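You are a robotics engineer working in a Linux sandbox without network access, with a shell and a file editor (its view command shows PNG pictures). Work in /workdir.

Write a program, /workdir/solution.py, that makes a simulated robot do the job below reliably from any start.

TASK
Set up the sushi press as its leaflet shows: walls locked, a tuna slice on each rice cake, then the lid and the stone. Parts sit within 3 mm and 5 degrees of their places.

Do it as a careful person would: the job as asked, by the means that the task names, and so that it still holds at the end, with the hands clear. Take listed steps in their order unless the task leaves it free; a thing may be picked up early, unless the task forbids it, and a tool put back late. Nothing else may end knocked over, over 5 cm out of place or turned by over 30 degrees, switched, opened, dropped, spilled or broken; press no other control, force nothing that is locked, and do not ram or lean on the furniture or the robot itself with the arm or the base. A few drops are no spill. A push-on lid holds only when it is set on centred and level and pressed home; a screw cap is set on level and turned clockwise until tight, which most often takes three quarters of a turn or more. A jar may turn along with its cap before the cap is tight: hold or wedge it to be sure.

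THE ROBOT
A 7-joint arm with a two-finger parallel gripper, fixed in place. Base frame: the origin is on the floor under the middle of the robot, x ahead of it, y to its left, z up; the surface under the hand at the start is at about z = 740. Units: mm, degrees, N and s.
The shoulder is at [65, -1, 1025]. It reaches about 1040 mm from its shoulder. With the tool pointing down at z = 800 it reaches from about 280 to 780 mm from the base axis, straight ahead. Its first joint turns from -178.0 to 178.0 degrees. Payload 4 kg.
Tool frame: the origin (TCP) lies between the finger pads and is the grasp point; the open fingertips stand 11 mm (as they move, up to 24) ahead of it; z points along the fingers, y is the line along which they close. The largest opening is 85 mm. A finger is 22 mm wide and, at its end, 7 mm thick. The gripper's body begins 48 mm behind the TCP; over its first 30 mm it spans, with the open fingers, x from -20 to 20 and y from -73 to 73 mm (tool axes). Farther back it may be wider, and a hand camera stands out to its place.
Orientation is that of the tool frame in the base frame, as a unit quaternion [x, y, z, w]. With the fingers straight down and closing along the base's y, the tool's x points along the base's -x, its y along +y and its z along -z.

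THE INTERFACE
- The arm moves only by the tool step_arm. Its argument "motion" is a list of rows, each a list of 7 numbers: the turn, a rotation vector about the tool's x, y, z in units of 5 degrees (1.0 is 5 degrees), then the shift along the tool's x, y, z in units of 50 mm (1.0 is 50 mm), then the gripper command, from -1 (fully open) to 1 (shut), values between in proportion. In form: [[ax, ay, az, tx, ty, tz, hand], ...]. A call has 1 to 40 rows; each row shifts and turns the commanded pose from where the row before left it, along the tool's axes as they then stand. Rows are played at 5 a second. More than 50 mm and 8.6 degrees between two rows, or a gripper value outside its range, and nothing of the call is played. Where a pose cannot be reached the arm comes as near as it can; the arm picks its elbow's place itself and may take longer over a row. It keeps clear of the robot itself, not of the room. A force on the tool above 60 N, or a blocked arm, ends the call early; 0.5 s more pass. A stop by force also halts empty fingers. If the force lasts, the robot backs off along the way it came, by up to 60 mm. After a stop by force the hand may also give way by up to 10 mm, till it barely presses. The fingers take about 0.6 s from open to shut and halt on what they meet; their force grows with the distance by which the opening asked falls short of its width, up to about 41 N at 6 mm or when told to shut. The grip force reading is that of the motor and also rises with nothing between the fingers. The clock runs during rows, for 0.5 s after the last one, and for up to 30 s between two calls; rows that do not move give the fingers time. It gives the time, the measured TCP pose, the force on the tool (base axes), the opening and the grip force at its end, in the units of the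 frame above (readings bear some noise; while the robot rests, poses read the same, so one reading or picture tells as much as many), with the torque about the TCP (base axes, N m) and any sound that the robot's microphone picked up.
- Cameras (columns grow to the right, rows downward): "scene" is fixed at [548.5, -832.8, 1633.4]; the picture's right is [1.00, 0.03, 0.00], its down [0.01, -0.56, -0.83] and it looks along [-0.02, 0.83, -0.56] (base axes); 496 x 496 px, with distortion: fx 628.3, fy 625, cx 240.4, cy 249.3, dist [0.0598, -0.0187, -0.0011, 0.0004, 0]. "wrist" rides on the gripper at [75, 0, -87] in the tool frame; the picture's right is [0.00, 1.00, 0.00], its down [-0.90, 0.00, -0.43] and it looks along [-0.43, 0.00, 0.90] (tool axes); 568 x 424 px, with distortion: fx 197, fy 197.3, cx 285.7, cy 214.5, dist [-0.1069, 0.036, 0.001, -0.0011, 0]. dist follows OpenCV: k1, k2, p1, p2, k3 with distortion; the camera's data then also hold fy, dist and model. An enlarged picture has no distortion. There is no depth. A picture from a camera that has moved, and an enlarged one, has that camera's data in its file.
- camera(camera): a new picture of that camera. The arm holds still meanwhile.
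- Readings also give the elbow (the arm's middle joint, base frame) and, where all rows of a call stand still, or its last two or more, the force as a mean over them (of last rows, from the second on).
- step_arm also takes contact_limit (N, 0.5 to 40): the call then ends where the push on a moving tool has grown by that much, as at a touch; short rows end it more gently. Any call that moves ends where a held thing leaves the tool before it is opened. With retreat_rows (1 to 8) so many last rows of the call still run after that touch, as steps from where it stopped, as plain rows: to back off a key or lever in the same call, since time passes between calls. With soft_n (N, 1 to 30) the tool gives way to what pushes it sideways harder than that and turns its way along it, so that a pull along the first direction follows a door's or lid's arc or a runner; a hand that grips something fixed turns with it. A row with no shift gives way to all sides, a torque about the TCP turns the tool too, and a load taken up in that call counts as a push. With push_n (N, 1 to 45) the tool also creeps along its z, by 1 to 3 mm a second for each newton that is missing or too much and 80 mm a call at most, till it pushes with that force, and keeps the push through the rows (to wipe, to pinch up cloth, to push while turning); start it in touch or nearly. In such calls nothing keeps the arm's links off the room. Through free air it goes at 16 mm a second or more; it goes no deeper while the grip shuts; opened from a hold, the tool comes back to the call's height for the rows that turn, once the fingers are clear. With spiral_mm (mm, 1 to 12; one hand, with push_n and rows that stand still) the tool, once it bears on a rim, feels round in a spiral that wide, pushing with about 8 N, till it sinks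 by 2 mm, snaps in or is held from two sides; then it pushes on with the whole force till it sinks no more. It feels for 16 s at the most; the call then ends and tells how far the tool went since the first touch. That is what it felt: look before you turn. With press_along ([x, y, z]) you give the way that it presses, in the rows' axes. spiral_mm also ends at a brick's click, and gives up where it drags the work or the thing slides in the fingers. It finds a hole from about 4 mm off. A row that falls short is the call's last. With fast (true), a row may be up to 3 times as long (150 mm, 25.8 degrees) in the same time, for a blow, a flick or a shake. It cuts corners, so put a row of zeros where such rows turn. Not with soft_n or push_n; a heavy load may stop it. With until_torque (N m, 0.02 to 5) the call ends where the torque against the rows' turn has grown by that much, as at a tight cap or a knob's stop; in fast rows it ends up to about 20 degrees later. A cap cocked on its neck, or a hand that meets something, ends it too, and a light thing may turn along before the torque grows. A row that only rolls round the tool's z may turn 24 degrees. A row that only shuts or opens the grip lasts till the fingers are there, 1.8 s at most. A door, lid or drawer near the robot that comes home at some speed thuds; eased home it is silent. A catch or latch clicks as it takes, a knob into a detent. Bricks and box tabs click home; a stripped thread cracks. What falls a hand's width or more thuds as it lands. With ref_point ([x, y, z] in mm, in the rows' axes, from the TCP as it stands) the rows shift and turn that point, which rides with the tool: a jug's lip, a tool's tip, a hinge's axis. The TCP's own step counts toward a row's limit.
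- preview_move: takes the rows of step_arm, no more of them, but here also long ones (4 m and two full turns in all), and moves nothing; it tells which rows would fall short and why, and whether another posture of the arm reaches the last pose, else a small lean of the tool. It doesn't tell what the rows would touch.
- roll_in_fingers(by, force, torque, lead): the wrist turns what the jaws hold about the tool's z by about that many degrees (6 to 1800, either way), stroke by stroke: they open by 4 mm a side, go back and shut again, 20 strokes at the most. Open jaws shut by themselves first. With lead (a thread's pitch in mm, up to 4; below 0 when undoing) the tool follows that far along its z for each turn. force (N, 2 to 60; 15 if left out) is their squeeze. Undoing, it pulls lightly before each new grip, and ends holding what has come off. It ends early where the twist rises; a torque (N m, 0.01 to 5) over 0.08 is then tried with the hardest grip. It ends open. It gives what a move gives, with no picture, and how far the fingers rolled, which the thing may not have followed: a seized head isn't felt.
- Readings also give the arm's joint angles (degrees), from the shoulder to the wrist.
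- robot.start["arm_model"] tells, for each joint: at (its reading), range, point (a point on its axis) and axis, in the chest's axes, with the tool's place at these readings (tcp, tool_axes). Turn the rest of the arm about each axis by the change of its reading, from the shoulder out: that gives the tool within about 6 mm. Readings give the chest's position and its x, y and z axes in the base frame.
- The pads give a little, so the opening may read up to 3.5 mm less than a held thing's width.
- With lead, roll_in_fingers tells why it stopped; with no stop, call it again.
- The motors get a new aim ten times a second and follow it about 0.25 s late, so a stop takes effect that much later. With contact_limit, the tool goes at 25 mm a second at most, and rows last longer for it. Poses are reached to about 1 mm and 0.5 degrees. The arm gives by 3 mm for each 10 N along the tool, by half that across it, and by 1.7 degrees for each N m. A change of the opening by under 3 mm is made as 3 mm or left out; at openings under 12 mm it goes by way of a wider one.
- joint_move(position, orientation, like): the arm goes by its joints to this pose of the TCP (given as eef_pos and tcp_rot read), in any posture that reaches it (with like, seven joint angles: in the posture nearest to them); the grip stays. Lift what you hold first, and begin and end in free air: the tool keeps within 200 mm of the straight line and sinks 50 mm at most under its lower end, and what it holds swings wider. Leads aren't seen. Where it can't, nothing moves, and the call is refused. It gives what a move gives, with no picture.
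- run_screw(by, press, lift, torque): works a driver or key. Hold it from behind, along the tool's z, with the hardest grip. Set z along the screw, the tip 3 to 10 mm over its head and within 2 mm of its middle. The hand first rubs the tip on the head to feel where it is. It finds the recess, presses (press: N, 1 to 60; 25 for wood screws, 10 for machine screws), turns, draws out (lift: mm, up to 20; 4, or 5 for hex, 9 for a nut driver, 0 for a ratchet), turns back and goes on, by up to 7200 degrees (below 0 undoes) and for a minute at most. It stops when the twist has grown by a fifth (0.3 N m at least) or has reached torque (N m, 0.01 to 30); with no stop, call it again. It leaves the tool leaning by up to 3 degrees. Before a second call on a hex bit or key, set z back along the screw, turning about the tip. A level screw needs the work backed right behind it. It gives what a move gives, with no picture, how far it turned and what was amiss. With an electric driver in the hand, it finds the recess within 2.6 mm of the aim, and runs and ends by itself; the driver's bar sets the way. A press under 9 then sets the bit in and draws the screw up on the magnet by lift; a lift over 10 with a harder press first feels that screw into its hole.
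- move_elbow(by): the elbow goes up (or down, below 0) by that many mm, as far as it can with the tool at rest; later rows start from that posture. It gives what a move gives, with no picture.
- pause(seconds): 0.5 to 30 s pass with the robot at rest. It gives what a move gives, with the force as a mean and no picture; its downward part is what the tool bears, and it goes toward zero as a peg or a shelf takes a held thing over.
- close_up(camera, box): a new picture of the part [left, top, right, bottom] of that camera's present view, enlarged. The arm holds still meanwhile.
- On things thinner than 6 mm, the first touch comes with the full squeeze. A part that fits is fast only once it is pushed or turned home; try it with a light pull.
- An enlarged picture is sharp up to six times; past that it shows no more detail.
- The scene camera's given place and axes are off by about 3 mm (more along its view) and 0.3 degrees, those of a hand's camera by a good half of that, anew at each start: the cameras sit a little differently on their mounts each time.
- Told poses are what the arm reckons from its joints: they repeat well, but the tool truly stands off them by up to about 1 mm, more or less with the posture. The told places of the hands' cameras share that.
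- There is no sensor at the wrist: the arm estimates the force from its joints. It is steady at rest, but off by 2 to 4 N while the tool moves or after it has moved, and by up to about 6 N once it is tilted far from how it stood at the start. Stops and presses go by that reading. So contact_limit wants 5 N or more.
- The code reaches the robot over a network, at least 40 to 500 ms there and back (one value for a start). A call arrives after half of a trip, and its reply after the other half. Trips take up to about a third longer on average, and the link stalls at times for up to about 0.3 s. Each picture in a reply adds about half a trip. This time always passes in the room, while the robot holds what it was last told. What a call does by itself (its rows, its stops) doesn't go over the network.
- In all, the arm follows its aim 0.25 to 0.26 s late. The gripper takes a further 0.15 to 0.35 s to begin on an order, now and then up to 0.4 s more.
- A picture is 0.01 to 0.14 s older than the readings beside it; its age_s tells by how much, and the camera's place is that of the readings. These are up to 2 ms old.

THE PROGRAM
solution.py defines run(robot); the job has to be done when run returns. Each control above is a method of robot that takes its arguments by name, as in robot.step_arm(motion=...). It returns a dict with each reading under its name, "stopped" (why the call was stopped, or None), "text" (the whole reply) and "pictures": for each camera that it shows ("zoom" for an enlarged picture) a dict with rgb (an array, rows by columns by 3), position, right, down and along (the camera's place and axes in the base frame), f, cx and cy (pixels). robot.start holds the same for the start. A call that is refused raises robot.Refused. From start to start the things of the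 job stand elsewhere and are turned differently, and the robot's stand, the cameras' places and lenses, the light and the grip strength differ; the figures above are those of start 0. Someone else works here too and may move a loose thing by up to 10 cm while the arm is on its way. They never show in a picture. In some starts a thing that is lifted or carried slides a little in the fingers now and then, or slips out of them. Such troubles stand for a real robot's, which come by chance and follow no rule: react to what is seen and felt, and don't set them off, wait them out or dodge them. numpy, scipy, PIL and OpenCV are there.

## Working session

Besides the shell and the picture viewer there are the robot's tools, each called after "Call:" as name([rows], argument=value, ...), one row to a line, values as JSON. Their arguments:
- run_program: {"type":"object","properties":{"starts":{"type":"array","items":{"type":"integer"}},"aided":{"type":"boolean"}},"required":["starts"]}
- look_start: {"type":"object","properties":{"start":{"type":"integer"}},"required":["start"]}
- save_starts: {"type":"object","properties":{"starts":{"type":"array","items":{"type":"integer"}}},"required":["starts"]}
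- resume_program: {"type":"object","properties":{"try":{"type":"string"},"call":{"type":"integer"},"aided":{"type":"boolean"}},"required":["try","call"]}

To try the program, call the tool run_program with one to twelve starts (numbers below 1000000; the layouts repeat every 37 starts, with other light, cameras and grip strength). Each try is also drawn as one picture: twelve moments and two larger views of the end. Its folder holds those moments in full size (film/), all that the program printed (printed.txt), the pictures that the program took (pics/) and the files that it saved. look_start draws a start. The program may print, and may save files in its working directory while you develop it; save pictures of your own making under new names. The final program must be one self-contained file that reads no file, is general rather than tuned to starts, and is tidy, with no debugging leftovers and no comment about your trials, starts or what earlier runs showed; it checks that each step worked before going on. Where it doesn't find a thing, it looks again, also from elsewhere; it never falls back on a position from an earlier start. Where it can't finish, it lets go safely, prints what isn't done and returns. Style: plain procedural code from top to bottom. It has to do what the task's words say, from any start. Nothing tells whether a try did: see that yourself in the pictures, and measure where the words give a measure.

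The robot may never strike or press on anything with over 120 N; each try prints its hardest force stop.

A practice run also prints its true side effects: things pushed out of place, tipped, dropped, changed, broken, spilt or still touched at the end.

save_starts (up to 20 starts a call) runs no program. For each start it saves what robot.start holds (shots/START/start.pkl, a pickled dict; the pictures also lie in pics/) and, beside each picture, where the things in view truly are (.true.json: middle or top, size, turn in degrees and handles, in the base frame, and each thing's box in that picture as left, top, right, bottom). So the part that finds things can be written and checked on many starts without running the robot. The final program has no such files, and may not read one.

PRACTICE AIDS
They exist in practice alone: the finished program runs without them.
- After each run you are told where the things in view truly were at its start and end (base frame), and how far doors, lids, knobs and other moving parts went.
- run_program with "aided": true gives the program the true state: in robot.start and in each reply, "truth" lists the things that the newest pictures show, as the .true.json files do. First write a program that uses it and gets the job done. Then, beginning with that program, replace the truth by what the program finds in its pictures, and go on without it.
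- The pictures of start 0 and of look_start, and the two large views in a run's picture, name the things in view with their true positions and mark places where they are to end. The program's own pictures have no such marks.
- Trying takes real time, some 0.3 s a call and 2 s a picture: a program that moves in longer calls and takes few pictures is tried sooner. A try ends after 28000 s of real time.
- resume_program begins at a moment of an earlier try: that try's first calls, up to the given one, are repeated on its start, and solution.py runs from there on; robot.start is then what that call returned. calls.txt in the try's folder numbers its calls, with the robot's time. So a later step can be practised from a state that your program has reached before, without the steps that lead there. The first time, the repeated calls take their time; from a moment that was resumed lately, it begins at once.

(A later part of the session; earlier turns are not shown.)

```bash
cd /workdir && cat src/g_work.py
```

```text
# ---------------------------------------------------------------- looking

STEPS = [(kind, pose(place, turn(EZ, yaw))) for kind, yaw, places in [
    ("long wall", 0, [(0, 32, 28), (0, -32, 28)]),
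    ("short wall", 90, [(81, 0, 28), (-81, 0, 28)]),
    ("rice cake", 0, [(0, 0, 22), (50, 0, 22), (-50, 0, 22)]),
    ("tuna slice", 0, [(0, 0, 37.5), (50, 0, 37.5), (-50, 0, 37.5)]),
    ("lid", 0, [(0, 0, 60)]),
    ("stone", 0, [(0, 0, 81.5)])] for place in places]  # the leaflet's steps, in the base's frame
CAVITY = 75.0  # from the middle of the press to its short walls
# The base and its four walls as one solid.
SHAPES["press"] = shape([np.sort(apply(place, box), axis=0)
                         for kind, place in [("base", pose())] + STEPS[:4]
                         for box in SHAPES[kind]["boxes"]], 0.7, "wood")


def look_from(centre, side, out, height, twist=0, points=None):
    """A picture from above a spot beside the centre and farther out than it."""
    bearing, distance = to_polar(pose(centre))[:2]
    travel(from_polar([bearing + np.degrees(side / max(distance, 350)),
                       np.clip(distance + out, 280, 690), height, 0, 0, twist]))
    return snap(points)


def loose_parts():
    return [part for part in WORK["parts"] if "step" not in part and part["kind"] != "base"
            and part is not WORK["held"]]


def on_table(base):
    """A copy of the base, set level and at the height that it must have."""
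    place = levelled(base["pose"])
    return dict(base, pose=shifted(place, (TABLE + 12 - place[2, 3]) * EZ))


def from_base(points):
    """Points as seen from the press's base."""
    return apply(inverse(WORK["base"]["pose"]), points)


def places_for(step):
    kind, place = STEPS[step]
    return [WORK["base"]["pose"] @ place @ pose(axes=turn(EZ, yaw))
            for yaw in range(0, 360, 90 if kind in FOOD else 180)]


def in_place(part, step, slack=1.0):
    """Whether a part, as measured, is where this step wants it."""
    kind, goal = STEPS[step]
    half, place = SHAPES[kind]["half"], from_base(part["pose"][:3, 3])
    x, y, z = place - goal[:3, 3]
    if kind in FOOD:  # it can't reach into a wall, nor lie level a little above the layer below
        x -= np.clip(abs(place[0]) + half[0] - CAVITY, 0, 3) * np.sign(place[0])
        z *= 4.5 / half[2]
    if kind == "short wall":  # when it is down, its notches centre it
        y /= 2
    tilt = min(np.linalg.norm(turn_between(part["pose"], goal)) for goal in places_for(step))
    return part["kind"] == kind and max(np.hypot(x, y), abs(z)) < 2.5 * slack and tilt < 4.5 * slack


def open_steps():
    return sorted(set(range(len(STEPS))) - {part.get("step") for part in WORK["parts"]})


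def is_placed(kind):
    return any(part["kind"] == kind and "step" in part for part in WORK["parts"])


def missing():
    wanted = ["base"] + [kind for kind, _ in STEPS]
    for part in WORK["parts"]:
        wanted.remove(part["kind"])
    return wanted


def check_placed(views):
    """Takes for loose again what was put in place, is uncovered, and now shows elsewhere."""
    placed = [part for part in WORK["parts"] if "step" in part]
    for part in sorted(placed, key=lambda part: -part["step"]):
        if is_placed({"long wall": "short wall", "short wall": "lid"}.get(part["kind"])):
            continue  # that holds it in place
        faces, others, trial = SHAPES[part["kind"]]["faces"], all_but(part), dict(part)
        top = apply(part["pose"], faces[faces[:, 1, 2] > 0.5, 0] + 0.4 * EZ)
        if np.mean([in_sight(view, part, others, top) for view in views]) > 0.4:
            fit(trial, views, others, (4, 3, 2, 1.2, 1), [2, 2, 5, 5, 5, 2])
            rating = support(trial, views, others)
            if rating < 0.4 or (rating > 0.75 and not in_place(trial, part["step"], 1.15)):
                print("The", part["kind"], "has left its place")
                part["doubted"] = part.pop("step")


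def believable(part):
    """Whether a find is plain, among the others, or on once bare table, and so no mere drawing."""
    points = cloud(part)
    return (part["support"] > 0.86 or not MOUNT.any() or beyond_fence(part["pose"][:2, 3]) < 20
            or (points[:, 2].min() < TABLE + 6 and bare_share(points) > 0.5))


def take_stock(views, grid, feet, fallen=False):
    """Forgets the loose parts that aren't where they were, and searches for the missing ones."""
    likely = [(part["kind"], part["pose"]) for part in WORK["parts"] if "doubted" in part]
    WORK["parts"] = [part for part in WORK["parts"] if "doubted" not in part]
    for part in loose_parts():
        if sum(in_picture(view, project(view, part["pose"][:3, 3])[0], 40) for view in views) >= 2:
            trial, others = dict(part), all_but(part)
            fit(trial, views, others, (3, 2, 1.5), [3] * 6)
            if support(trial, views, others) < SEEN:
                WORK["parts"] = others
    if WORK["base"]:
        likely += [(STEPS[step][0], places_for(step)[0]) for step in open_steps()[:1]]
        likely += [(kind, WORK["base"]["pose"] @ pose((x, 0, foot + SHAPES[kind]["half"][2])))
                   for kind in FOOD for foot in (12, 32) for x in range(-50, 51, 10)]
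    if missing():
        found = search(views, grid, missing(), WORK["parts"], feet, likely, fallen)
        WORK["parts"] += filter(believable, found)
    if WORK["parts"]:
        outlines = [cloud(part)[:, :2] for part in WORK["parts"]]
        hull = ConvexHull(np.vstack([WORK["extent"]] + outlines))
        WORK.update(extent=hull.points[hull.vertices], fence=hull.equations)


def note_bare(grid, least):
    """Adds what shows the table's colour so plainly to the map of the bare table."""
    table = np.pad(cv2.GaussianBlur(grid["table"][0], (0, 0), 0.8), 1)
    WORK["bare"] |= sample(table, (WORK["spots"] - grid["corner"][:2]) / CELL + 1) > least
    WORK["covered"] = WORK["spots"][::2, ::2][~WORK["bare"][::2, ::2]]


def survey(centre, twist=0, span=370):
    """Looks over the table to both sides of a spot, finds parts, and maps where it is bare."""
    sides, distance = np.linspace(-span, span, 6), to_polar(pose(centre))[1]
    views = [look_from(centre, side * distance / max(distance, 500), reach - distance, TABLE + 260,
                       twist) for reach, way in ((400, -1), (610, 1)) for side in sides[::way]]
    learn_tint(views)
    grid = gather(views, centre, span + 170, TABLE + 72)
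    take_stock(views, grid, (TABLE + 1, TABLE + 7))
    cells = np.indices(grid["table"][0].shape)[::-1].transpose(1, 2, 0)
    WORK.update(spots=grid["corner"][:2] + CELL * cells, bare=False)
    note_bare(grid, 0.45)
    return views


def look_near(centre):
    """Looks anew at all around a spot."""
    top = max(cloud(part)[:, 2].max() for part in WORK["parts"])
    views = [look_from(centre, side, out, max(TABLE + 230, top + 50))
             for side, out in ((-100, -110), (100, -110), (100, 20), (-100, 20))]
    grid = gather(views, centre, 240, TABLE + 120)
    note_bare(grid, 0.7)
    base = WORK["base"]
    if np.linalg.norm(base["pose"][:3, 3] - centre) < 200 and not measure_press(views):
        for found in search(views, grid, ["base"], [], [TABLE]):
            move_press(found["pose"] @ pose(axes=turn(EZ, 180 * (
                found["pose"][:3, 0] @ base["pose"][:3, 0] < 0))))
    feet = TABLE + np.array([1, 7, 16, 24, 34, 44, 54, 64])
    take_stock(views, grid, feet, True)
    check_placed(views)
    if any("doubted" in part for part in WORK["parts"]):
        take_stock(views, grid, feet, True)


def look_again(centre):
    """Looks round a spot and then, while a part is missing, at the press and all over the table."""
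    look_near(centre)
    if missing():
        look_near(WORK["base"]["pose"][:3, 3])
    for twist, span in ((0, 370), (50, 480)):
        if missing():
            survey(WORK["base"]["pose"][:3, 3], twist, span)


def move_press(place):
    """Notes a new pose of the base, which takes along what has been put on it."""
    for part in WORK["parts"]:
        if "step" in part:
            part["pose"] = place @ inverse(WORK["base"]["pose"]) @ part["pose"]
    WORK["base"]["pose"] = place


def measure_press(views):
    """Fits the base, with its walls once all are on, to new views. Gives whether it is there."""
    kind, others, trials = "base", all_but(WORK["base"]), []
    if min(open_steps(), default=4) >= 4:
        kind, others = "press", [part for part in others if "wall" not in part["kind"]]
    for wider in ((), (12, 9, 7)):
        base = dict(on_table(WORK["base"]), kind=kind)
        fit(base, views, others, (*wider, 5, 3, 1.5, 1, 0.8), [0.1, 0.1, 3, 5, 5, 0.5])
        trials.append((support(base, views, others) - 0.15 * bool(wider), base["pose"]))
    score, place = max(trials, key=lambda trial: trial[0])
    if score > SEEN:
        move_press(place)
    return score > SEEN


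def find_things():
    """Surveys the table where the first pictures hint at the base. Gives the survey's views."""
    robot = ARM["robot"]
    pictures = {name: robot.start["pictures"][name] for name in ("scene", "wrist")}
    for swing in (25, -50, -25, 0):
        hints = []
        for view in (make_view(pictures["scene"]),
                     make_view(pictures["wrist"], tool_pose(), ARM["readings"]["gripper_width"])):
            learn_tint([view])
            hints += search([view], gather([view], SHOULDER + 300 * EX, 750, TABLE + 28),
                            ["base"], [], [TABLE])
        if hints:
            centre = max(hints, key=lambda hint: hint["support"] * hint["score"])["pose"][:3, 3]
            views = survey(centre)
            for base in [part for part in WORK["parts"] if part["kind"] == "base"]:
                WORK["base"] = base
                if np.linalg.norm(base["pose"][:3, 3] - centre) > 100 or missing():
                    views += survey(base["pose"][:3, 3], 30)
                return views
        travel(from_polar([to_polar(tool_pose())[0] + swing, 450, TABLE + 330, 0, 0, 0]))
        pictures = {name: robot.camera(camera=name)["pictures"][name] for name in pictures}
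    raise GiveUp("the base isn't to be seen")


def calibrate(earlier):
    """Finds how the hand's camera sits by looking at the base from all round."""
    base = WORK["base"]
    for _ in range(3):
        views = [look_from(base["pose"][:3, 3], 0, 0, TABLE + height, twist, cloud(base))
                 for height, twist in [(260, 0), (260, 110), (140, 110), (140, 0), (140, -110),
                                       (260, -110)]]
        trial, others = on_table(base), all_but(base)
        fit(trial, views, others, np.geomspace(20, 0.9, 15), [0.2, 0.2, 5, 9, 9, 0.1], True)
        if sorted(support(trial, [view], others) for view in views)[1] > SEEN:
            for part in others:
                part["pose"] = shifted(part["pose"], (trial["pose"] - base["pose"])[:3, 3])
                fit(part, earlier, WORK["parts"])
            base["pose"] = trial["pose"]
            return
        MOUNT[:] = 0
        look_near(base["pose"][:3, 3])
    raise GiveUp("the base can't be measured")


def look_across(part, across, points):
    """Pictures of these points from above a part, a little to either side along a direction."""
    centre = part["pose"][:3, 3]
    out, side = (turn(EZ, -heading(centre - SHOULDER)) @ unit(across * [1, 1, 0]))[:2] * 85
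    if side * wrapped(heading(tool_pose()[:3, 3] - SHOULDER) - heading(centre - SHOULDER)) < 0:
        out, side = -out, -side
    height = max(TABLE + 190, cloud(part)[:, 2].max() + 70)
    return [look_from(centre, way * side, way * out - 45, height, 0, points) for way in (1, -1)]


def inspect(part):
    """Measures a part from two sides. Gives whether it is there."""
    across = part["pose"][:3, 1 if abs(part["pose"][2, 1]) < 0.7 else 2]
    views, others, trials = look_across(part, across, cloud(part)), all_but(part), []
    flips = (0, 180) if SHAPES[part["kind"]]["colour"] == "wood" else (0,)
    for flip, roll in itertools.product(flips, (None, 0, -6, 6)):
        place = part["pose"] @ pose(axes=turn(EX, flip + (roll or 0)))
        trial = {"kind": part["kind"], "pose": levelled(place) if roll is None else place}
        turns = 0.1 + 9 * abs(trial["pose"][2, :3]) if roll is None else [15] * 3
        fit(trial, views, others, (4, 3, 2, 1.2, 1), [*turns, 15, 15, 15])
        level = (roll is None) * (0.1 if part["kind"] in FOOD else 0.03)
        upright = 0.03 * trial["pose"][2, 2]
        trials.append((support(trial, views, others) + level + upright, trial["pose"]))
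    part["pose"] = max(trials, key=lambda trial: trial[0])[1]
    return support(part, views, others) > SEEN


# ---------------------------------------------------------------- handling

SINKS = {"long wall": 8, "short wall": 48, "rice cake": 40, "tuna slice": 20, "lid": 9,
         "stone": 18}  # how deep each part goes in between others
# How far the fingers go into soft food, stage by stage: a few newtons, too little for a dent.
SQUEEZE = {"rice cake": (-1.6, 2.6), "tuna slice": (1.45,)}
PRESS = 2.8  # the same for fingertips that are set on it


def enough():
    """The support asked of a single picture of a known part: less once tries have failed."""
    return SEEN - 0.06 * min(len(WORK["mishaps"]), 3)


def close_on(kind, width, more):
    """Grips a part: wood and stone firmly, food lightly, by so much more than at the first try."""
    if kind not in FOOD:
        if abs(set_opening(0) + 1 - width) > 3.2:
            raise Setback("the fingers didn't close on the " + kind)
        return
    for _ in range(4):
        for depth in SQUEEZE[kind]:
            set_opening(width - depth - more)
        forces = [ARM["readings"]["finger_force"]]
        for _ in range(3):
            ARM["readings"] = ARM["robot"].pause(seconds=0.5)
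            forces.append(ARM["readings"]["finger_force"])
        excess = ARM["readings"]["gripper_width"] - ARM["opening"]
        if np.mean(forces[1:]) < 0.6:
            more += 0.7
        elif max(forces) < 7 and -2.8 < excess < 1.15 + more:
            return
        set_opening(width + 8)
    raise Setback("the fingers didn't close on the " + kind)


def pick(part, move, more):
    """Takes hold of a part, after a last look from just above it."""
    ARM["opening"] = move["opening"]
    travel(part["pose"] @ move["grip"] @ BACK)
    view = snap(cloud(part))
    level = abs(part["pose"][2, :3])
    fit(part, [view], WORK["parts"], (3, 2, 1.2, 1), [*(0.3 + 3 * level), *(4 - 3.5 * level)])
    if support(part, [view], WORK["parts"]) < enough():
        raise Setback("the " + part["kind"] + " isn't where it was")
    tool = part["pose"] @ move["grip"]
    settle(tool @ BACK, 0.7)
    if feel_to(tool, 6) > 2.5:
        follow(straight(tool_pose(), tool @ BACK, 15))
        raise Setback("the fingers met something beside the " + part["kind"])
    close_on(part["kind"], move["width"], more)
< truncated lines 319-338 >
...   score, place = max(trials, key=lambda trial: trial[0])
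        if score > 0.8:
            break
    if score > enough():
        part.update(pose=place, grip=inverse(place) @ view["tool"])
    return score > enough()


def still_held():
    """Looks whether the held part is in the fingers."""
    part = WORK["held"]
    part["pose"] = tool_pose() @ inverse(part["grip"])
    return ARM["readings"]["gripper_width"] > 5 and measure_grip(snap(cloud(part)))


def let_go(opening):
    set_opening(opening)
    WORK["held"] = None
    follow(straight(tool_pose(), tool_pose() @ pose(-50 * EZ), 13))


def put(move):
    """Takes the held part to the move's goal, aiming by a picture from just above it."""
    part, base = WORK["held"], WORK["base"]
    kind, in_press, local = part["kind"], move["in_press"], inverse(base["pose"]) @ move["goal"]
    entry = max(0, SINKS[kind] - move["lift"]) if in_press else 0
    rise, last = (entry + 15) * EZ, np.inf
    for _ in range(4):
        goal = base["pose"] @ local if in_press else move["goal"]
        above = shifted(goal, rise) @ part["grip"]
        if np.linalg.norm(above[:2, 3] - tool_pose()[:2, 3]) > 8:
            travel(above)
        settle(above, 1.5)
        part["pose"] = tool_pose() @ inverse(part["grip"])
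        view = snap(np.vstack([cloud(part), cloud(base)]) if in_press else cloud(part))
        if not measure_grip(view):
            raise Setback("the " + kind + " doesn't show in the fingers")
        if in_press and not measure_press([view]):
            look_near(base["pose"][:3, 3])
            continue
        goal = base["pose"] @ local if in_press else move["goal"]
        tool = goal @ part["grip"]
        change = inverse(above) @ shifted(tool, rise)
        if np.linalg.norm(change[:3, 3]) > 4 or np.linalg.norm(turn_between(above, tool)) > 2.5:
            continue
        gently = kind in FOOD or (in_press and "wall" not in kind)
        # Food for an end of the press enters nearer to the middle and then goes up to the wall.
        inward = -0.04 * local[0, 3] * base["pose"][:3, 0] * (in_press and kind in FOOD)
        settle(shifted(tool, inward + (entry + (4 if gently else 8)) * EZ))
        depth = -1.6 if gently else 14
        short = feel_to(shifted(tool, inward - depth * EZ), 6 if gently else 7) - max(depth, 0)
        if in_press and not gently and 2 < short < 14:  # a wall on the edge of its seat
            outward = base["pose"][:3, 0] * local[0, 3] / 81
            feel_to(shifted(tool_pose(), outward), 6)
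            short = feel_to(shifted(tool, outward - depth * EZ), 20) - depth
        # A wall's height in the fingers is hard to see: two like touches are taken for the floor.
        on_floor = short < 14 and not gently and (abs(short - last) < 2 or not in_press)
        if short < 2 + gently or on_floor:
            if in_press and kind in FOOD:
                settle(shifted(tool, (tool_pose()[2, 3] - tool[2, 3]) * EZ), 0.5)
            part["pose"] = shifted(goal, -move["lift"] * EZ)
            let_go(move["release"])
            return
        last = short
    raise Setback("the " + kind + " doesn't go into its place")


def carry(move):
    """Lifts the held part and puts it down. If a light grip feels empty, the camera decides."""
    for tries_left in (3, 2, 1, 0):
        try:
            follow(straight(tool_pose(), shifted(tool_pose(), 16 * EZ), 8))
            return put(move)
        except Slip:
            if not (tries_left and still_held()):
                raise


def set_aside(lost=False):
    """Lays the held part on the bare table as it hangs; only opens if it has been lost."""
    part = WORK["held"]
    if still_held() or (ARM["readings"]["gripper_width"] > 5 and not lost):
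        turns = all_round([levelled(part["pose"])[:3, :3]])
        places = next(spare_places(part, turns), [part["from"]])
        tool = min((place @ part["grip"] for place in places),
                   key=lambda tool: (posture_cost(tool), abs(to_polar(tool)[5])))
        travel(shifted(tool, 25 * EZ))
        feel_to(shifted(tool, (1 if part["kind"] in FOOD else -5) * EZ), 6)
        part["pose"] = tool_pose() @ inverse(part["grip"])
    let_go(ARM["readings"]["gripper_width"] + 14)


def nudge(part):
    """Works food along the press to the nearest free place with the fingertips, and pats it down.

    Food that lies about flat is drawn by its top; other food is shoved from behind.
    """
    frame, half = WORK["base"]["pose"], SHAPES[part["kind"]]["half"]
    local, points = inverse(frame) @ part["pose"], from_base(cloud(part))
    places = [STEPS[step][1][:3, 3] for step in open_steps() if STEPS[step][0] == part["kind"]]
    x, _, z = min(places, key=lambda place: abs(place[0] - local[0, 3]))
    way, flat = np.sign(x - 0.9 * local[0, 3]), abs(local[2, 2]) > 0.9
    ARM["opening"] = 14.0 * flat
    axes = min((turn(EZ, yaw) @ DOWN for yaw in (90, -90)),
               key=lambda axes: posture_cost(frame @ pose((x, 0, 50), axes)))
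    if flat:
        depth = PRESS + 0.3 * min(len(WORK["mishaps"]), 3)
        top = local[2, 3] + half[2] - depth + 12 * abs(local[2, :2]).sum()
        askew = turn(EZ, wrapped(4 * heading(local[:, 0])) / 4)
        stroke = [pose((*local[:2, 3], top), askew @ axes), pose((x + way, 0, top), axes)]
    else:
        stroke = [pose((along, 0, points[:, 2].min() + 3), axes)
                  for along in (way * ((way * points[:, 0]).min() - 17), x - way * (half[0] + 8))]
    pat = [pose((x, 0, z + half[2]), axes)]
    others = np.vstack([cloud(other) for other in all_but(part)])
    for tips in (stroke, pat)[:2 if local[2, 3] > z + 3 else 1]:
        tools = [shifted(frame @ tip, fingertip(ARM["opening"]) * EZ) for tip in tips]
        lift = max(needed_lift(tool, ARM["opening"], ARM["opening"], others) for tool in tools)
        travel(shifted(tools[0], (lift + 45) * EZ))
        settle(shifted(tools[0], (lift + (5 if flat and tips is stroke else 30)) * EZ))
        for tool in tools:
            feel_to(shifted(tool, lift * EZ), 6)
        follow(straight(tool_pose(), shifted(tool_pose(), 45 * EZ), 12))


def way_out(part):
    """The best shift that takes a lying part clear of the others and keeps it on the table."""
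    centre, half = part["pose"][:3, 3], SHAPES[part["kind"]]["half"]
    known = KDTree(np.vstack([cloud(other)[:, :2] for other in WORK["parts"]]))
    boards = WORK["covered"][known.query(WORK["covered"], distance_upper_bound=7)[0] > 7]
    points = np.vstack([cloud(other) for other in all_but(part)]
                       + [np.c_[boards, np.full(len(boards), TABLE + BOARD - 1)]])
    points = points[(points[:, 2] > cloud(part)[:, 2].min() + 2.5)
                    & (np.linalg.norm(points - centre, axis=1) < 260)]
    points = points[(abs(apply(inverse(part["pose"]), points)) - half).max(1) > 0.5]
    wide = cv2.erode(WORK["bare"].astype(np.uint8), np.ones((25, 25)), borderValue=0)
    rims = ConvexHull(WORK["spots"][wide > 0]).equations
    options, lengths = [], np.arange(0, 125, 5)
    for yaw in np.arange(0, 360, 15) + heading(part["pose"][:, 0]):
        shifts = lengths[:, None] * turn(EZ, yaw)[:, 0]
        gaps = np.array([(abs(apply(inverse(part["pose"]), points - shift)) - half).max(1)
                         .min(initial=99) for shift in shifts])
        outside = ((centre + shifts)[:, :2] @ rims[:, :2].T + rims[:, 2]).max(1).clip(0)
        free = (np.minimum.accumulate(gaps) > min(gaps[0], 1) - 1.5) & (outside <= outside[0])
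        options += zip((np.minimum(gaps, 22) - gaps[0] - lengths / 30)[free], shifts[free])
    gain, shift = max(options, key=lambda option: option[0])
    return shift if gain > 2 else None


def drag(part):
    """Sets the fingertips on a fallen wall and draws it clear. Gives whether there was a way."""
    on_base = is_astray(part) and cloud(part)[:, 2].min() > TABLE + 10
    if "wall" not in part["kind"] or abs(part["pose"][2, 1]) < 0.5 or on_base or WORK["drags"] > 2:
        return False
    faces, shift = SHAPES[part["kind"]]["faces"], way_out(part)
    top = apply(part["pose"], faces[faces[:, 1] @ part["pose"][2, :3] > 0.49, 0]).mean(0)
    tools = [pose(top + fingertip(26) * EZ, turn(EZ, heading(part["pose"][:, 0]) + yaw) @ DOWN)
             for yaw in (90, -90, 0, 180)]
    others = np.vstack([cloud(other) for other in all_but(part)])
    costs = [posture_cost(tool) + 2 * (k > 1) + needed_lift(tool, 26, 26, others) ** 2
             for k, tool in enumerate(tools)]
    if shift is None or min(costs) > 25:
        return False
    tool, ARM["opening"] = tools[np.argmin(costs)], 26.0
    travel(tool @ BACK)
    settle(shifted(tool, 12 * EZ), 1)
    feel_to(shifted(tool, -8 * EZ), 6)
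    play(straight(tool_pose(), shifted(tool_pose(), shift), 4), push_n=10)
    follow(straight(tool_pose(), shifted(tool_pose(), 45 * EZ), 12))
    part["pose"] = shifted(part["pose"], shift)
    WORK["drags"] += 1
    return True


def sits_right(part, step):
    """Looks from above and from two sides whether a part has come to its place in the press."""
    base, others, trials = WORK["base"], all_but(part), []
    points = np.vstack([cloud(base), cloud(part)])
    views = [snap(points)] + look_across(part, base["pose"][:3, int(step < 2)], points)
    if not measure_press(views):
        return False
    for rise in (0, SHAPES[part["kind"]]["half"][2]) if part["kind"] in FOOD else (0, 5, 10):
        trial = dict(part, pose=shifted(part["pose"], rise * EZ))
        fit(trial, views, others, (3, 2, 1.2, 1), [3, 3, 4, 4, 4, 3])
        trials.append((support(trial, views, others) - 0.003 * rise, trial["pose"]))
    score, part["pose"] = max(trials, key=lambda trial: trial[0])
    return score > SEEN and in_place(part, step)


def is_astray(part):
    """Whether a loose part lies on the press or in it."""
    return (abs(from_base(cloud(part))[:, :2]) < [104, 52]).all(1).any()


def astray():
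    return list(filter(is_astray, loose_parts()))


def next_part(step):
    """The topmost part that is astray on the press, or else the handiest one for this step."""
    kind, goal = STEPS[step][0], places_for(step)[0][:3, 3]
    if all(part["kind"] != kind for part in loose_parts()):
        look_again(goal)
    loose = [part for part in loose_parts() if part["kind"] == kind]
    if not loose:
        raise GiveUp("no loose " + kind + " is to be seen")
    if astray():
        return max(astray(), key=lambda part: part["pose"][2, 3])
    return min(loose, key=lambda part: np.linalg.norm(part["pose"][:3, 3] - goal)
               - 15 * part["pose"][2, 3] * (kind in FOOD)
               - 200 * max(part["pose"][2, 2], 2 * abs(part["pose"][2, 0])))


def neighbours(part):
    """The parts that may keep a finger from this one: food last, else the nearest first.

    Only a wall is worth taking a long wall out of the press again, and only while that is free.
    """
    movable = loose_parts()
    if "wall" in part["kind"] and not is_placed("short wall"):
        movable += [wall for wall in WORK["parts"] if wall.get("step") in (0, 1)]
    gaps = [(other["kind"] in FOOD, KDTree(cloud(part)).query(cloud(other))[0].min(), other)
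            for other in movable if other is not part]
    return [other for _, gap, other in sorted(gaps, key=lambda entry: entry[:2]) if gap < 24]


def choose_move(part, step):
    """A part and its move: this part or, if it is hemmed in, a neighbour that makes room for it."""
    tight = []
    for other in [part] + neighbours(part):
        if other is part or inspect(other):
            due = other["kind"] == STEPS[step][0] and "step" not in other and len(astray()) < 2
            move = plan(other, places_for(step) if due else [])
            if move and move["lack"] < (2 if WORK["mishaps"] else 3):
                return other, move
            if other is part and drag(part):
                raise Setback("the " + part["kind"] + " had to be drawn clear")
            tight += [(other, move)] * bool(move)
    inside = (abs(from_base(part["pose"][:3, 3])[:2]) < [CAVITY, 30]).all()
    if part["kind"] in FOOD and inside and not (tight and len(WORK["mishaps"]) % 4 == 3):
        nudge(part)
        raise Setback("the " + part["kind"] + " had to be pushed along")
    if not tight:
        raise Setback("there is no way to take the " + part["kind"])
    return tight[0]


def do_step():
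    """Brings the next part to its place in the press, by as many moves and tries as that takes."""
    part, trouble, more = None, None, 0
    WORK.update(mishaps=[], drags=0)
    for _ in range(20):
        try:
            if WORK["held"]:
                set_aside(lost=isinstance(trouble, Slip))
                more = min(more + 0.4, 1.2)
            if trouble and part:
                part["doubted"] = True
                look_again(part["pose"][:3, 3])
            step, part, trouble = open_steps()[0], None, None
            part = next_part(step)
            if not inspect(part):
                raise Setback("the " + part["kind"] + " isn't where it was")
            # Food that no push has brought any nearer is judged less strictly.
            slack = np.interp(len(WORK["mishaps"]), [3, 10], [1, 1 + (part["kind"] in FOOD)])
            for other in open_steps():
                if in_place(part, other, slack):
                    part["step"] = other
                    return
            part, move = choose_move(part, step)
            part.pop("step", None)
            pick(part, move, more)
            carry(move)
            if move["in_press"]:
                if not sits_right(part, step):
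                    raise Setback("the " + part["kind"] + " doesn't sit right")
                part["step"] = step
                return
        except (Setback, ARM["robot"].Refused) as reason:
            print("Trying again:", reason)
            trouble = reason
            if not isinstance(reason, Slip):
                WORK["mishaps"].append(tool_pose())
    raise GiveUp("the " + STEPS[open_steps()[0]][0] + " can't be brought to its place")


def withdraw():
    """Lays down whatever is still held and takes the hand clear of the work."""
    for _ in range(3):
        try:
            if WORK["held"]:
                set_aside()
            return travel(from_polar([to_polar(tool_pose())[0], 420, TABLE + 260, 0, 0, 0]))
        except (Setback, ARM["robot"].Refused) as reason:
            print("The hand isn't clear yet:", reason)


def run(robot):
    ARM.update(robot=robot, readings=robot.start, opening=85.0)
    WORK.update(parts=[], base=None, held=None, extent=SHOULDER[None, :2], mishaps=[])
    MOUNT[:] = 0
    try:
        calibrate(find_things())
        for _ in range(2 * len(STEPS)):
            if open_steps():
                do_step()
    except (GiveUp, Setback, robot.Refused) as reason:
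        print("Stopped:", reason)
    if open_steps():
        print("Not done:", ", ".join(STEPS[step][0] for step in open_steps()))
    withdraw()
```

```bash
cd /workdir && cat harness.py && cat ed.py && cat solution_chaos.py solution_harness.py && ls runs | tail -20
```

```text
"""dev harness: logs what core does; solution.py = 'from harness import run'"""
import sys,pickle,time,traceback,os; sys.path.insert(0,'/workdir')
import numpy as np,cv2
import core as C
from tools import draw,desc
np.set_printoptions(suppress=True,precision=2,linewidth=200)
LOG=[];N=[0]
OUT=open('log.txt','w',buffering=1)
import builtins
def print(*a,**k): builtins.print(*a,file=OUT)
C.print=lambda *a:(print(*a),builtins.print('[%.0f]'%C.ARM['readings'].get('time',0),str(' '.join(map(str,a)))[:90]))
def P(*a): print('[%6.1f]'%C.ARM['readings'].get('time',0),*a)
def wrap(name,after=None,before=None):
    f=getattr(C,name)
    def g(*a,**k):
        if before: before(*a,**k)
        t=time.process_time()
        r=f(*a,**k)
        if after: after(r,time.process_time()-t,*a,**k)
        return r
    setattr(C,name,g)
def state(): return dict(parts=[dict(p) for p in C.WORK['parts']],mount=C.MOUNT.copy(),tint=dict(C.TINT))
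mv=C.make_view
def make_view(p,t=None,w=None):
    v=mv(p,t,w);v['n']=len(LOG)
    LOG.append(dict(picture={k:x for k,x in p.items()},tool=t,width=w,tag=TAG[0],**state()));VIEWS.append(v);del VIEWS[:-6];return v
VIEWS=[];TAG=['']
C.make_view=make_view
def overlay(tag,k=1,parts=None):
    for v in VIEWS[-k:]:
        LOG[v['n']]['after']=state()
        cv2.imwrite('o%03d_%s.jpg'%(v['n'],tag),draw(v,parts or C.WORK['parts'])[...,::-1],[1,88])
def rel(p):
    T=C.inverse(C.WORK['base']['pose'])@p['pose']
    return 'rel %s rot %s'%(T[:3,3],C.turn_between(np.eye(4),T) if abs(T[0,0])>.99 and T[0,0]>0 else np.r_[np.degrees(T[2,1]),np.degrees(-T[2,0]),C.heading(T[:,0])])
def sup(p,k=1): return C.support(p,VIEWS[-k:],C.WORK['parts'])
def listing(*a,**k):
    for p in C.WORK['parts']:
        if 'step' not in p: print('      ',p['kind'],desc(p['pose']),'s%.2f'%p.get('support',0))
    P('missing',C.missing())
def tag(n): return lambda *a,**k:TAG.__setitem__(0,n)
wrap('survey',listing,tag('survey'))
wrap('look_near',lambda r,t,c:(P('look_near',c,'cpu %.0f'%t),listing(),overlay('near',4)),tag('near'))
wrap('calibrate',lambda r,t,e:P('mount',C.MOUNT,'base',desc(C.WORK['base']['pose'])),tag('calib'))
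wrap('inspect',lambda r,t,p:(P('inspect',p['kind'],r,desc(p['pose']),'s%.2f'%sup(p,2)),overlay('inspect',2)),tag('inspect'))
def plan_after(r,t,p,g):
    if 'of' not in p:
        P('plan',r and r['in_press'],'cpu %.1f'%t,r and 'cost %.1f lack %.1f width %g open %g release %g lift %.1f grip %s from %s to %s'%(r['cost'],r['lack'],r['width'],r['opening'],r['release'],r['lift'],r['grip'][:3,3],C.to_polar(p['pose']@r['grip']).round(),C.to_polar(r['goal']@r['grip']).round()))
wrap('plan',plan_after,lambda p,g:pickle.dump((C.WORK,p,g),open('plan%03d.pkl'%len(LOG),'wb')))
CUR=[None]
def closing(k,w,q):
    p=CUR[0];v=VIEWS[-1];P('  hover',desc(p['pose']),'s%.2f'%sup(p),near(p),'joints',np.round(C.ARM['readings']['joint angles']));overlay('hover')
wrap('close_on',None,closing)
wrap('pick',None,lambda p,*a:(tag('hover')(),CUR.__setitem__(0,p)))
wrap('put',None,tag('put'))
wrap('still_held',lambda r,t:P('STILL',r))
wrap('way_out',lambda r,t,p:P('WAYOUT',r))
wrap('drag',lambda r,t,p:r and P('DRAG'))
wrap('nudge',None,lambda p:P('NUDGE',rel(p),near(p)))
wrap('set_opening',lambda r,t,w:P('  opening',w,'->',r,C.ARM['readings']['finger_force']))
wrap('feel_to',lambda r,t,g,f:P('  feel short %.2f'%r,'side',(g[:3,3]-C.tool_pose()[:3,3]),'F',C.ARM['readings']['wrist_force'],C.ARM['readings']['stopped'] or ''))
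G=[None]
def grip_after(r,t,v):
    p=C.WORK['held'];d=C.inverse(p['grip'])@G[0]
    P('  in hand',r,'s%.2f'%sup(p),near(p),'slid(tool)',C.inverse(p['grip'])[:3,3]-C.inverse(G[0])[:3,3],C.turn_between(C.inverse(G[0]),C.inverse(p['grip'])),'w',C.ARM['readings']['gripper_width'],'f',C.ARM['readings']['finger_force'],'joints',np.round(C.ARM['readings']['joint angles']));overlay('put')
wrap('measure_grip',grip_after,lambda v:G.__setitem__(0,C.WORK['held']['grip']))
wrap('measure_press',lambda r,t,v:P('  press',r,desc(C.WORK['base']['pose']),'s%.2f'%sup(C.WORK['base'],len(v))))
wrap('sits_right',lambda r,t,p,s:(P('SITS',s,p['kind'],r,rel(p),'s%.2f'%sup(p,3),near(p)),overlay('sits',3)),tag('sits'))
wrap('play',lambda r,t,path,**k:r and not k and P('  STOP',r,C.tool_pose()[:3,3]))
wrap('go_by_joints',lambda r,t,g:P('BYJOINTS',C.to_polar(g).round(),np.round(C.ARM['readings']['joint angles']),C.ARM['readings']['stopped']),lambda g:P('  from',np.round(C.ARM['readings']['joint angles'])))
wrap('falls_short',lambda r,t,p:r and P('  falls short',C.to_polar(p[-1]).round()))
wrap('close_on',lambda r,t,k,w,m:k in C.FOOD and P('  GRIP',k[:4],'%.1f %.1f %.1f'%(C.ARM['opening'],C.ARM['readings']['gripper_width'],C.ARM['readings']['finger_force'])))
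LIMIT=[14]
def limit(c):
    LIMIT[0]-=1
    if LIMIT[0]<0: raise C.GiveUp('harness limit')
wrap('look_near',None,limit)
CHAOS=dict(p=0,kinds=None,left=0)
import random
_follow=C.follow
def follow(path):
    h=C.WORK['held']
    if h and len(path)>8 and TAG[0]=='put' and sys._getframe(1).f_code.co_name=='travel' and CHAOS['left']>0 and (not CHAOS['kinds'] or h['kind'] in CHAOS['kinds']) and not CHAOS.get('done')==len(C.open_steps()):
        B=C.inverse(C.WORK['base']['pose'])
        ks=[k for k,t in enumerate(path) if (abs((B@t@C.inverse(h['grip']))[:2,3])<[110,65]).all()]
        ks=ks[:max(2,len(ks)*2//3)] if random.random()<CHAOS.get('press',.6) else list(range(2,min(len(path),10)))
        if ks and random.random()<CHAOS['p']:
            k=random.choice(ks);CHAOS['left']-=1;CHAOS['done']=len(C.open_steps())
            _follow(path[:k+1]);P('CHAOS drop',h['kind'],(B@C.tool_pose()@C.inverse(h['grip']))[:3,3])
            w=C.ARM['opening'];so(C.ARM['readings']['gripper_width']+8);so(w)
            raise C.Slip('the held thing left the tool')
    return _follow(path)
C.follow=follow;so=C.set_opening
_put=C.put
def put(move):
    h=C.WORK['held']
    if h['kind'] in C.FOOD and move['in_press'] and CHAOS.get('low') and random.random()<CHAOS['low'] and CHAOS.get('done')!=len(C.open_steps()):
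        CHAOS['done']=len(C.open_steps());B=C.WORK['base']['pose'];g=C.inverse(B)@move['goal']
        g[2,3]=55+C.SHAPES[h['kind']]['half'][2];g[0,3]+=(-np.sign(g[0,3]) if abs(g[0,3])>9 else random.choice((1,-1)))*random.choice((3.5,3.5,6,10,18))
        T=B@g@h['grip'];C.travel(T);C.settle(T);P('CHAOS drop low',h['kind'],g[:3,3])
        w=C.ARM['opening'];so(C.ARM['readings']['gripper_width']+8);_follow(C.straight(T,C.shifted(T,25*C.EZ),12));so(w)
        raise C.Slip('the held thing left the tool')
    return _put(move)
C.put=put
TRUTH=[None]
def truths(kind):
    from tools import KIND
    T=TRUTH[0] or []
    if isinstance(T,dict): T=T['things']
    return [(t['centre'],t['yaw'],t['tilt']) for t in T if KIND.get(t['name'])==kind]
def near(p):
    T=truths(p['kind'])
    if not T: return ''
    c,y,t=min(T,key=lambda t:np.linalg.norm(np.array(t[0])-p['pose'][:3,3]))
    return 'TRUE-fit %s yaw %g tilt %g'%((np.array(c)-p['pose'][:3,3]).round(1),y,t)
class Spy:
    def __init__(s,r): s.r=r
    def __getattr__(s,n):
        f=getattr(s.r,n)
        if n!='close_up': return f
        def g(**k):
            r=f(**k);TRUTH[0]=r.get('truth');return r
        return g
def run(robot):
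    robot=Spy(robot)
    t=time.time()
    try: C.run(robot)
    except BaseException: traceback.print_exc(file=sys.stdout)
    P('end; open',C.open_steps());import resource;P('end; real %.0f s cpu %.0f s, pictures %d, rss %d MB'%(time.time()-t,time.process_time(),len(LOG),resource.getrusage(0).ru_maxrss/1024))
    pickle.dump(LOG,open('log.pkl','wb'));pickle.dump(C.WORK,open('work.pkl','wb'))
def sub(f,*pairs):
    s=open(P(f)).read()
    for a,b in pairs:
        assert s.count(a)==1,(f,a,s.count(a))
        s=s.replace(a,b)
    open(P(f),'w').write(s)
def cut(f,a,b,new=''):
    s=open(P(f)).read();i=s.index(a);j=s.index(b,i) if b else len(s)
    open(P(f),'w').write(s[:i]+new+s[j:]);return s[i:j]
import os
def P(f): return '/workdir/src/'+f if os.path.exists('/workdir/src/'+f) else '/workdir/'+f
import sys; sys.path.insert(0,'/workdir')
import harness
from harness import run
harness.CHAOS.update(p=.55,left=7,kinds=None);harness.LIMIT[0]=26
import sys; sys.path.insert(0,'/workdir')
from harness import run
038_start128
038_start129
039_start110
039_start126
039_start128
039_start130
039_start131
039_start132
040_start133
040_start134
040_start135
040_start136
040_start137
040_start138
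041_start139
041_start140
041_start141
041_start142
041_start143
041_start144
```

```bash
cd /workdir && sed -n 315,345p src/g_work.py && grep -n "overlap" -A14 src/d_find.py | head -80; cat t26.py
```

```text
        follow(straight(tool_pose(), tool @ BACK, 15))
        raise Setback("the fingers met something beside the " + part["kind"])
    close_on(part["kind"], move["width"], more)
    missed = inverse(tool) @ tool_pose()
    part["grip"], part["from"] = move["grip"] @ pose(missed[:3, 3] * [1, 0, 1]), part["pose"]
    WORK["held"] = part


def measure_grip(view):
    """Fits the held part to a view, as it may have slid. Gives whether it is borne out."""
    part, others, trials = WORK["held"], all_but(WORK["held"]), []
    closing = abs(part["grip"][:3, 1])
    squash = closing * (1 - view["width"] / 2 / (closing @ SHAPES[part["kind"]]["half"]))
    turns = [3.5] * 3 if part["kind"] in FOOD else 0.5 + 3 * closing
    for swing in (0, -8, 8, -18, 18):
        for slide in (0, 4, 8, 12):
            slid = pose(slide * EZ, turn(EY, swing)) @ inverse(part["grip"])
            trial = {"kind": part["kind"], "pose": view["tool"] @ slid,
                     "squash": squash * (part["kind"] in FOOD)}
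            fit(trial, [view], others, (4, 2.5, 1.5, 1, 0.8), [*turns, *(3 - 2.5 * closing)])
            trials.append((support(trial, [view], others) - 0.1 * bool(swing) - 0.004 * slide,
                           trial["pose"]))
        score, place = max(trials, key=lambda trial: trial[0])
        if score > 0.8:
            break
    if score > enough():
        part.update(pose=place, grip=inverse(place) @ view["tool"])
    return score > enough()


def still_held():
176:def overlap(part, other):
177-    """Whether two parts would take up the same room."""
178-    for a, b in ((part, other), (other, part)):
179-        points = apply(inverse(b["pose"]) @ a["pose"], inner_points(a["kind"]))
180-        if within(SHAPES[b["kind"]]["boxes"], points).mean() > 0.04:
181-            return True
182-    return False
183-
184-
185-def candidates(kind, poses, count, views, known):
186-    """So many of the best-scored poses, all different, fitted to the views and rated."""
187-    found, tried = [], []
188-    for score, place in sorted(poses, key=lambda guess: -guess[0]):
189-        part = {"kind": kind, "pose": place, "score": score}
190-        repeated = any(abs((inverse(place) @ other)[:3, 3]).max() < 5
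--
193:        if len(tried) < count and not repeated and not any(overlap(part, other) for other in known):
194-            tried.append(place)
195-            fit(part, views, known, (5, 3, 2, 1.5))
196-            found.append(dict(part, support=support(part, views, known)))
197-    return found
198-
199-
200-def best_of(found, wanted, known, least):
201-    """The best-supported parts of the wanted kinds that leave room for each other."""
202-    chosen, wanted = [], list(wanted)
203-    for part in sorted(found, key=lambda part: -part["support"] - 0.03 * part["pose"][2, 2]):
204-        if (part["support"] > least and part["kind"] in wanted
205:                and not any(overlap(part, other) for other in known + chosen)):
206-            chosen.append(part)
207-            wanted.remove(part["kind"])
208-    return chosen
209-
210-
211-def search(views, grid, wanted, known, feet, likely=(), fallen=False):
212-    """The parts of the wanted kinds (one entry for each) that the views show beside the known.
213-
214-    likely holds kinds and poses that are tried whatever the grid shows. Parts that may have
215-    fallen are looked for at all slants, unless they are plainly seen lying level: first by
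216-    what sticks out from the known parts, then in front of these too.
217-    """
218-    found, grid = [], unexplained(grid, known)
219-    more = [unexplained(gather(views, *grid["room"], known), known), grid] if fallen else []
"""check_placed on the logged sits views"""
from tools import *
import glob,io,contextlib
n=0;R={}
for d in sorted(sum((glob.glob('runs/%s*/log.pkl'%p) for p in sys.argv[1:]),[])):
    L=pickle.load(open(d,'rb'))
    for i,e in enumerate(L):
        if e['tag']!='sits' or L[i-1]['tag']!='put' or 'after' not in L[i+2]: continue
        views=[logview(x) for x in L[i:i+3]];parts=[dict(p) for p in L[i+2]['after']['parts']]
        C.WORK['parts']=parts;C.WORK['base']=[p for p in parts if p['kind']=='base'][0];measure_press(views)
        ratings=[];sup=C.support
        def spy(p,v,o): r=sup(p,v,o);ratings.append((p['kind'],p['step'],round(r,2),from_base(p['pose'][:3,3]).round(1)));R.setdefault(p['kind'],[]).append(r);return r
        C.support=spy
        with contextlib.redirect_stdout(io.StringIO()): check_placed(views)
        C.support=sup;n+=1
        for p in parts:
            if 'doubted' in p: print(d[5:17],i,[r for r in ratings if r[1]==p['doubted']])
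print(n,{k:(len(v),np.percentile(v,[0,2,10,50]).round(2)) for k,v in R.items()})
```

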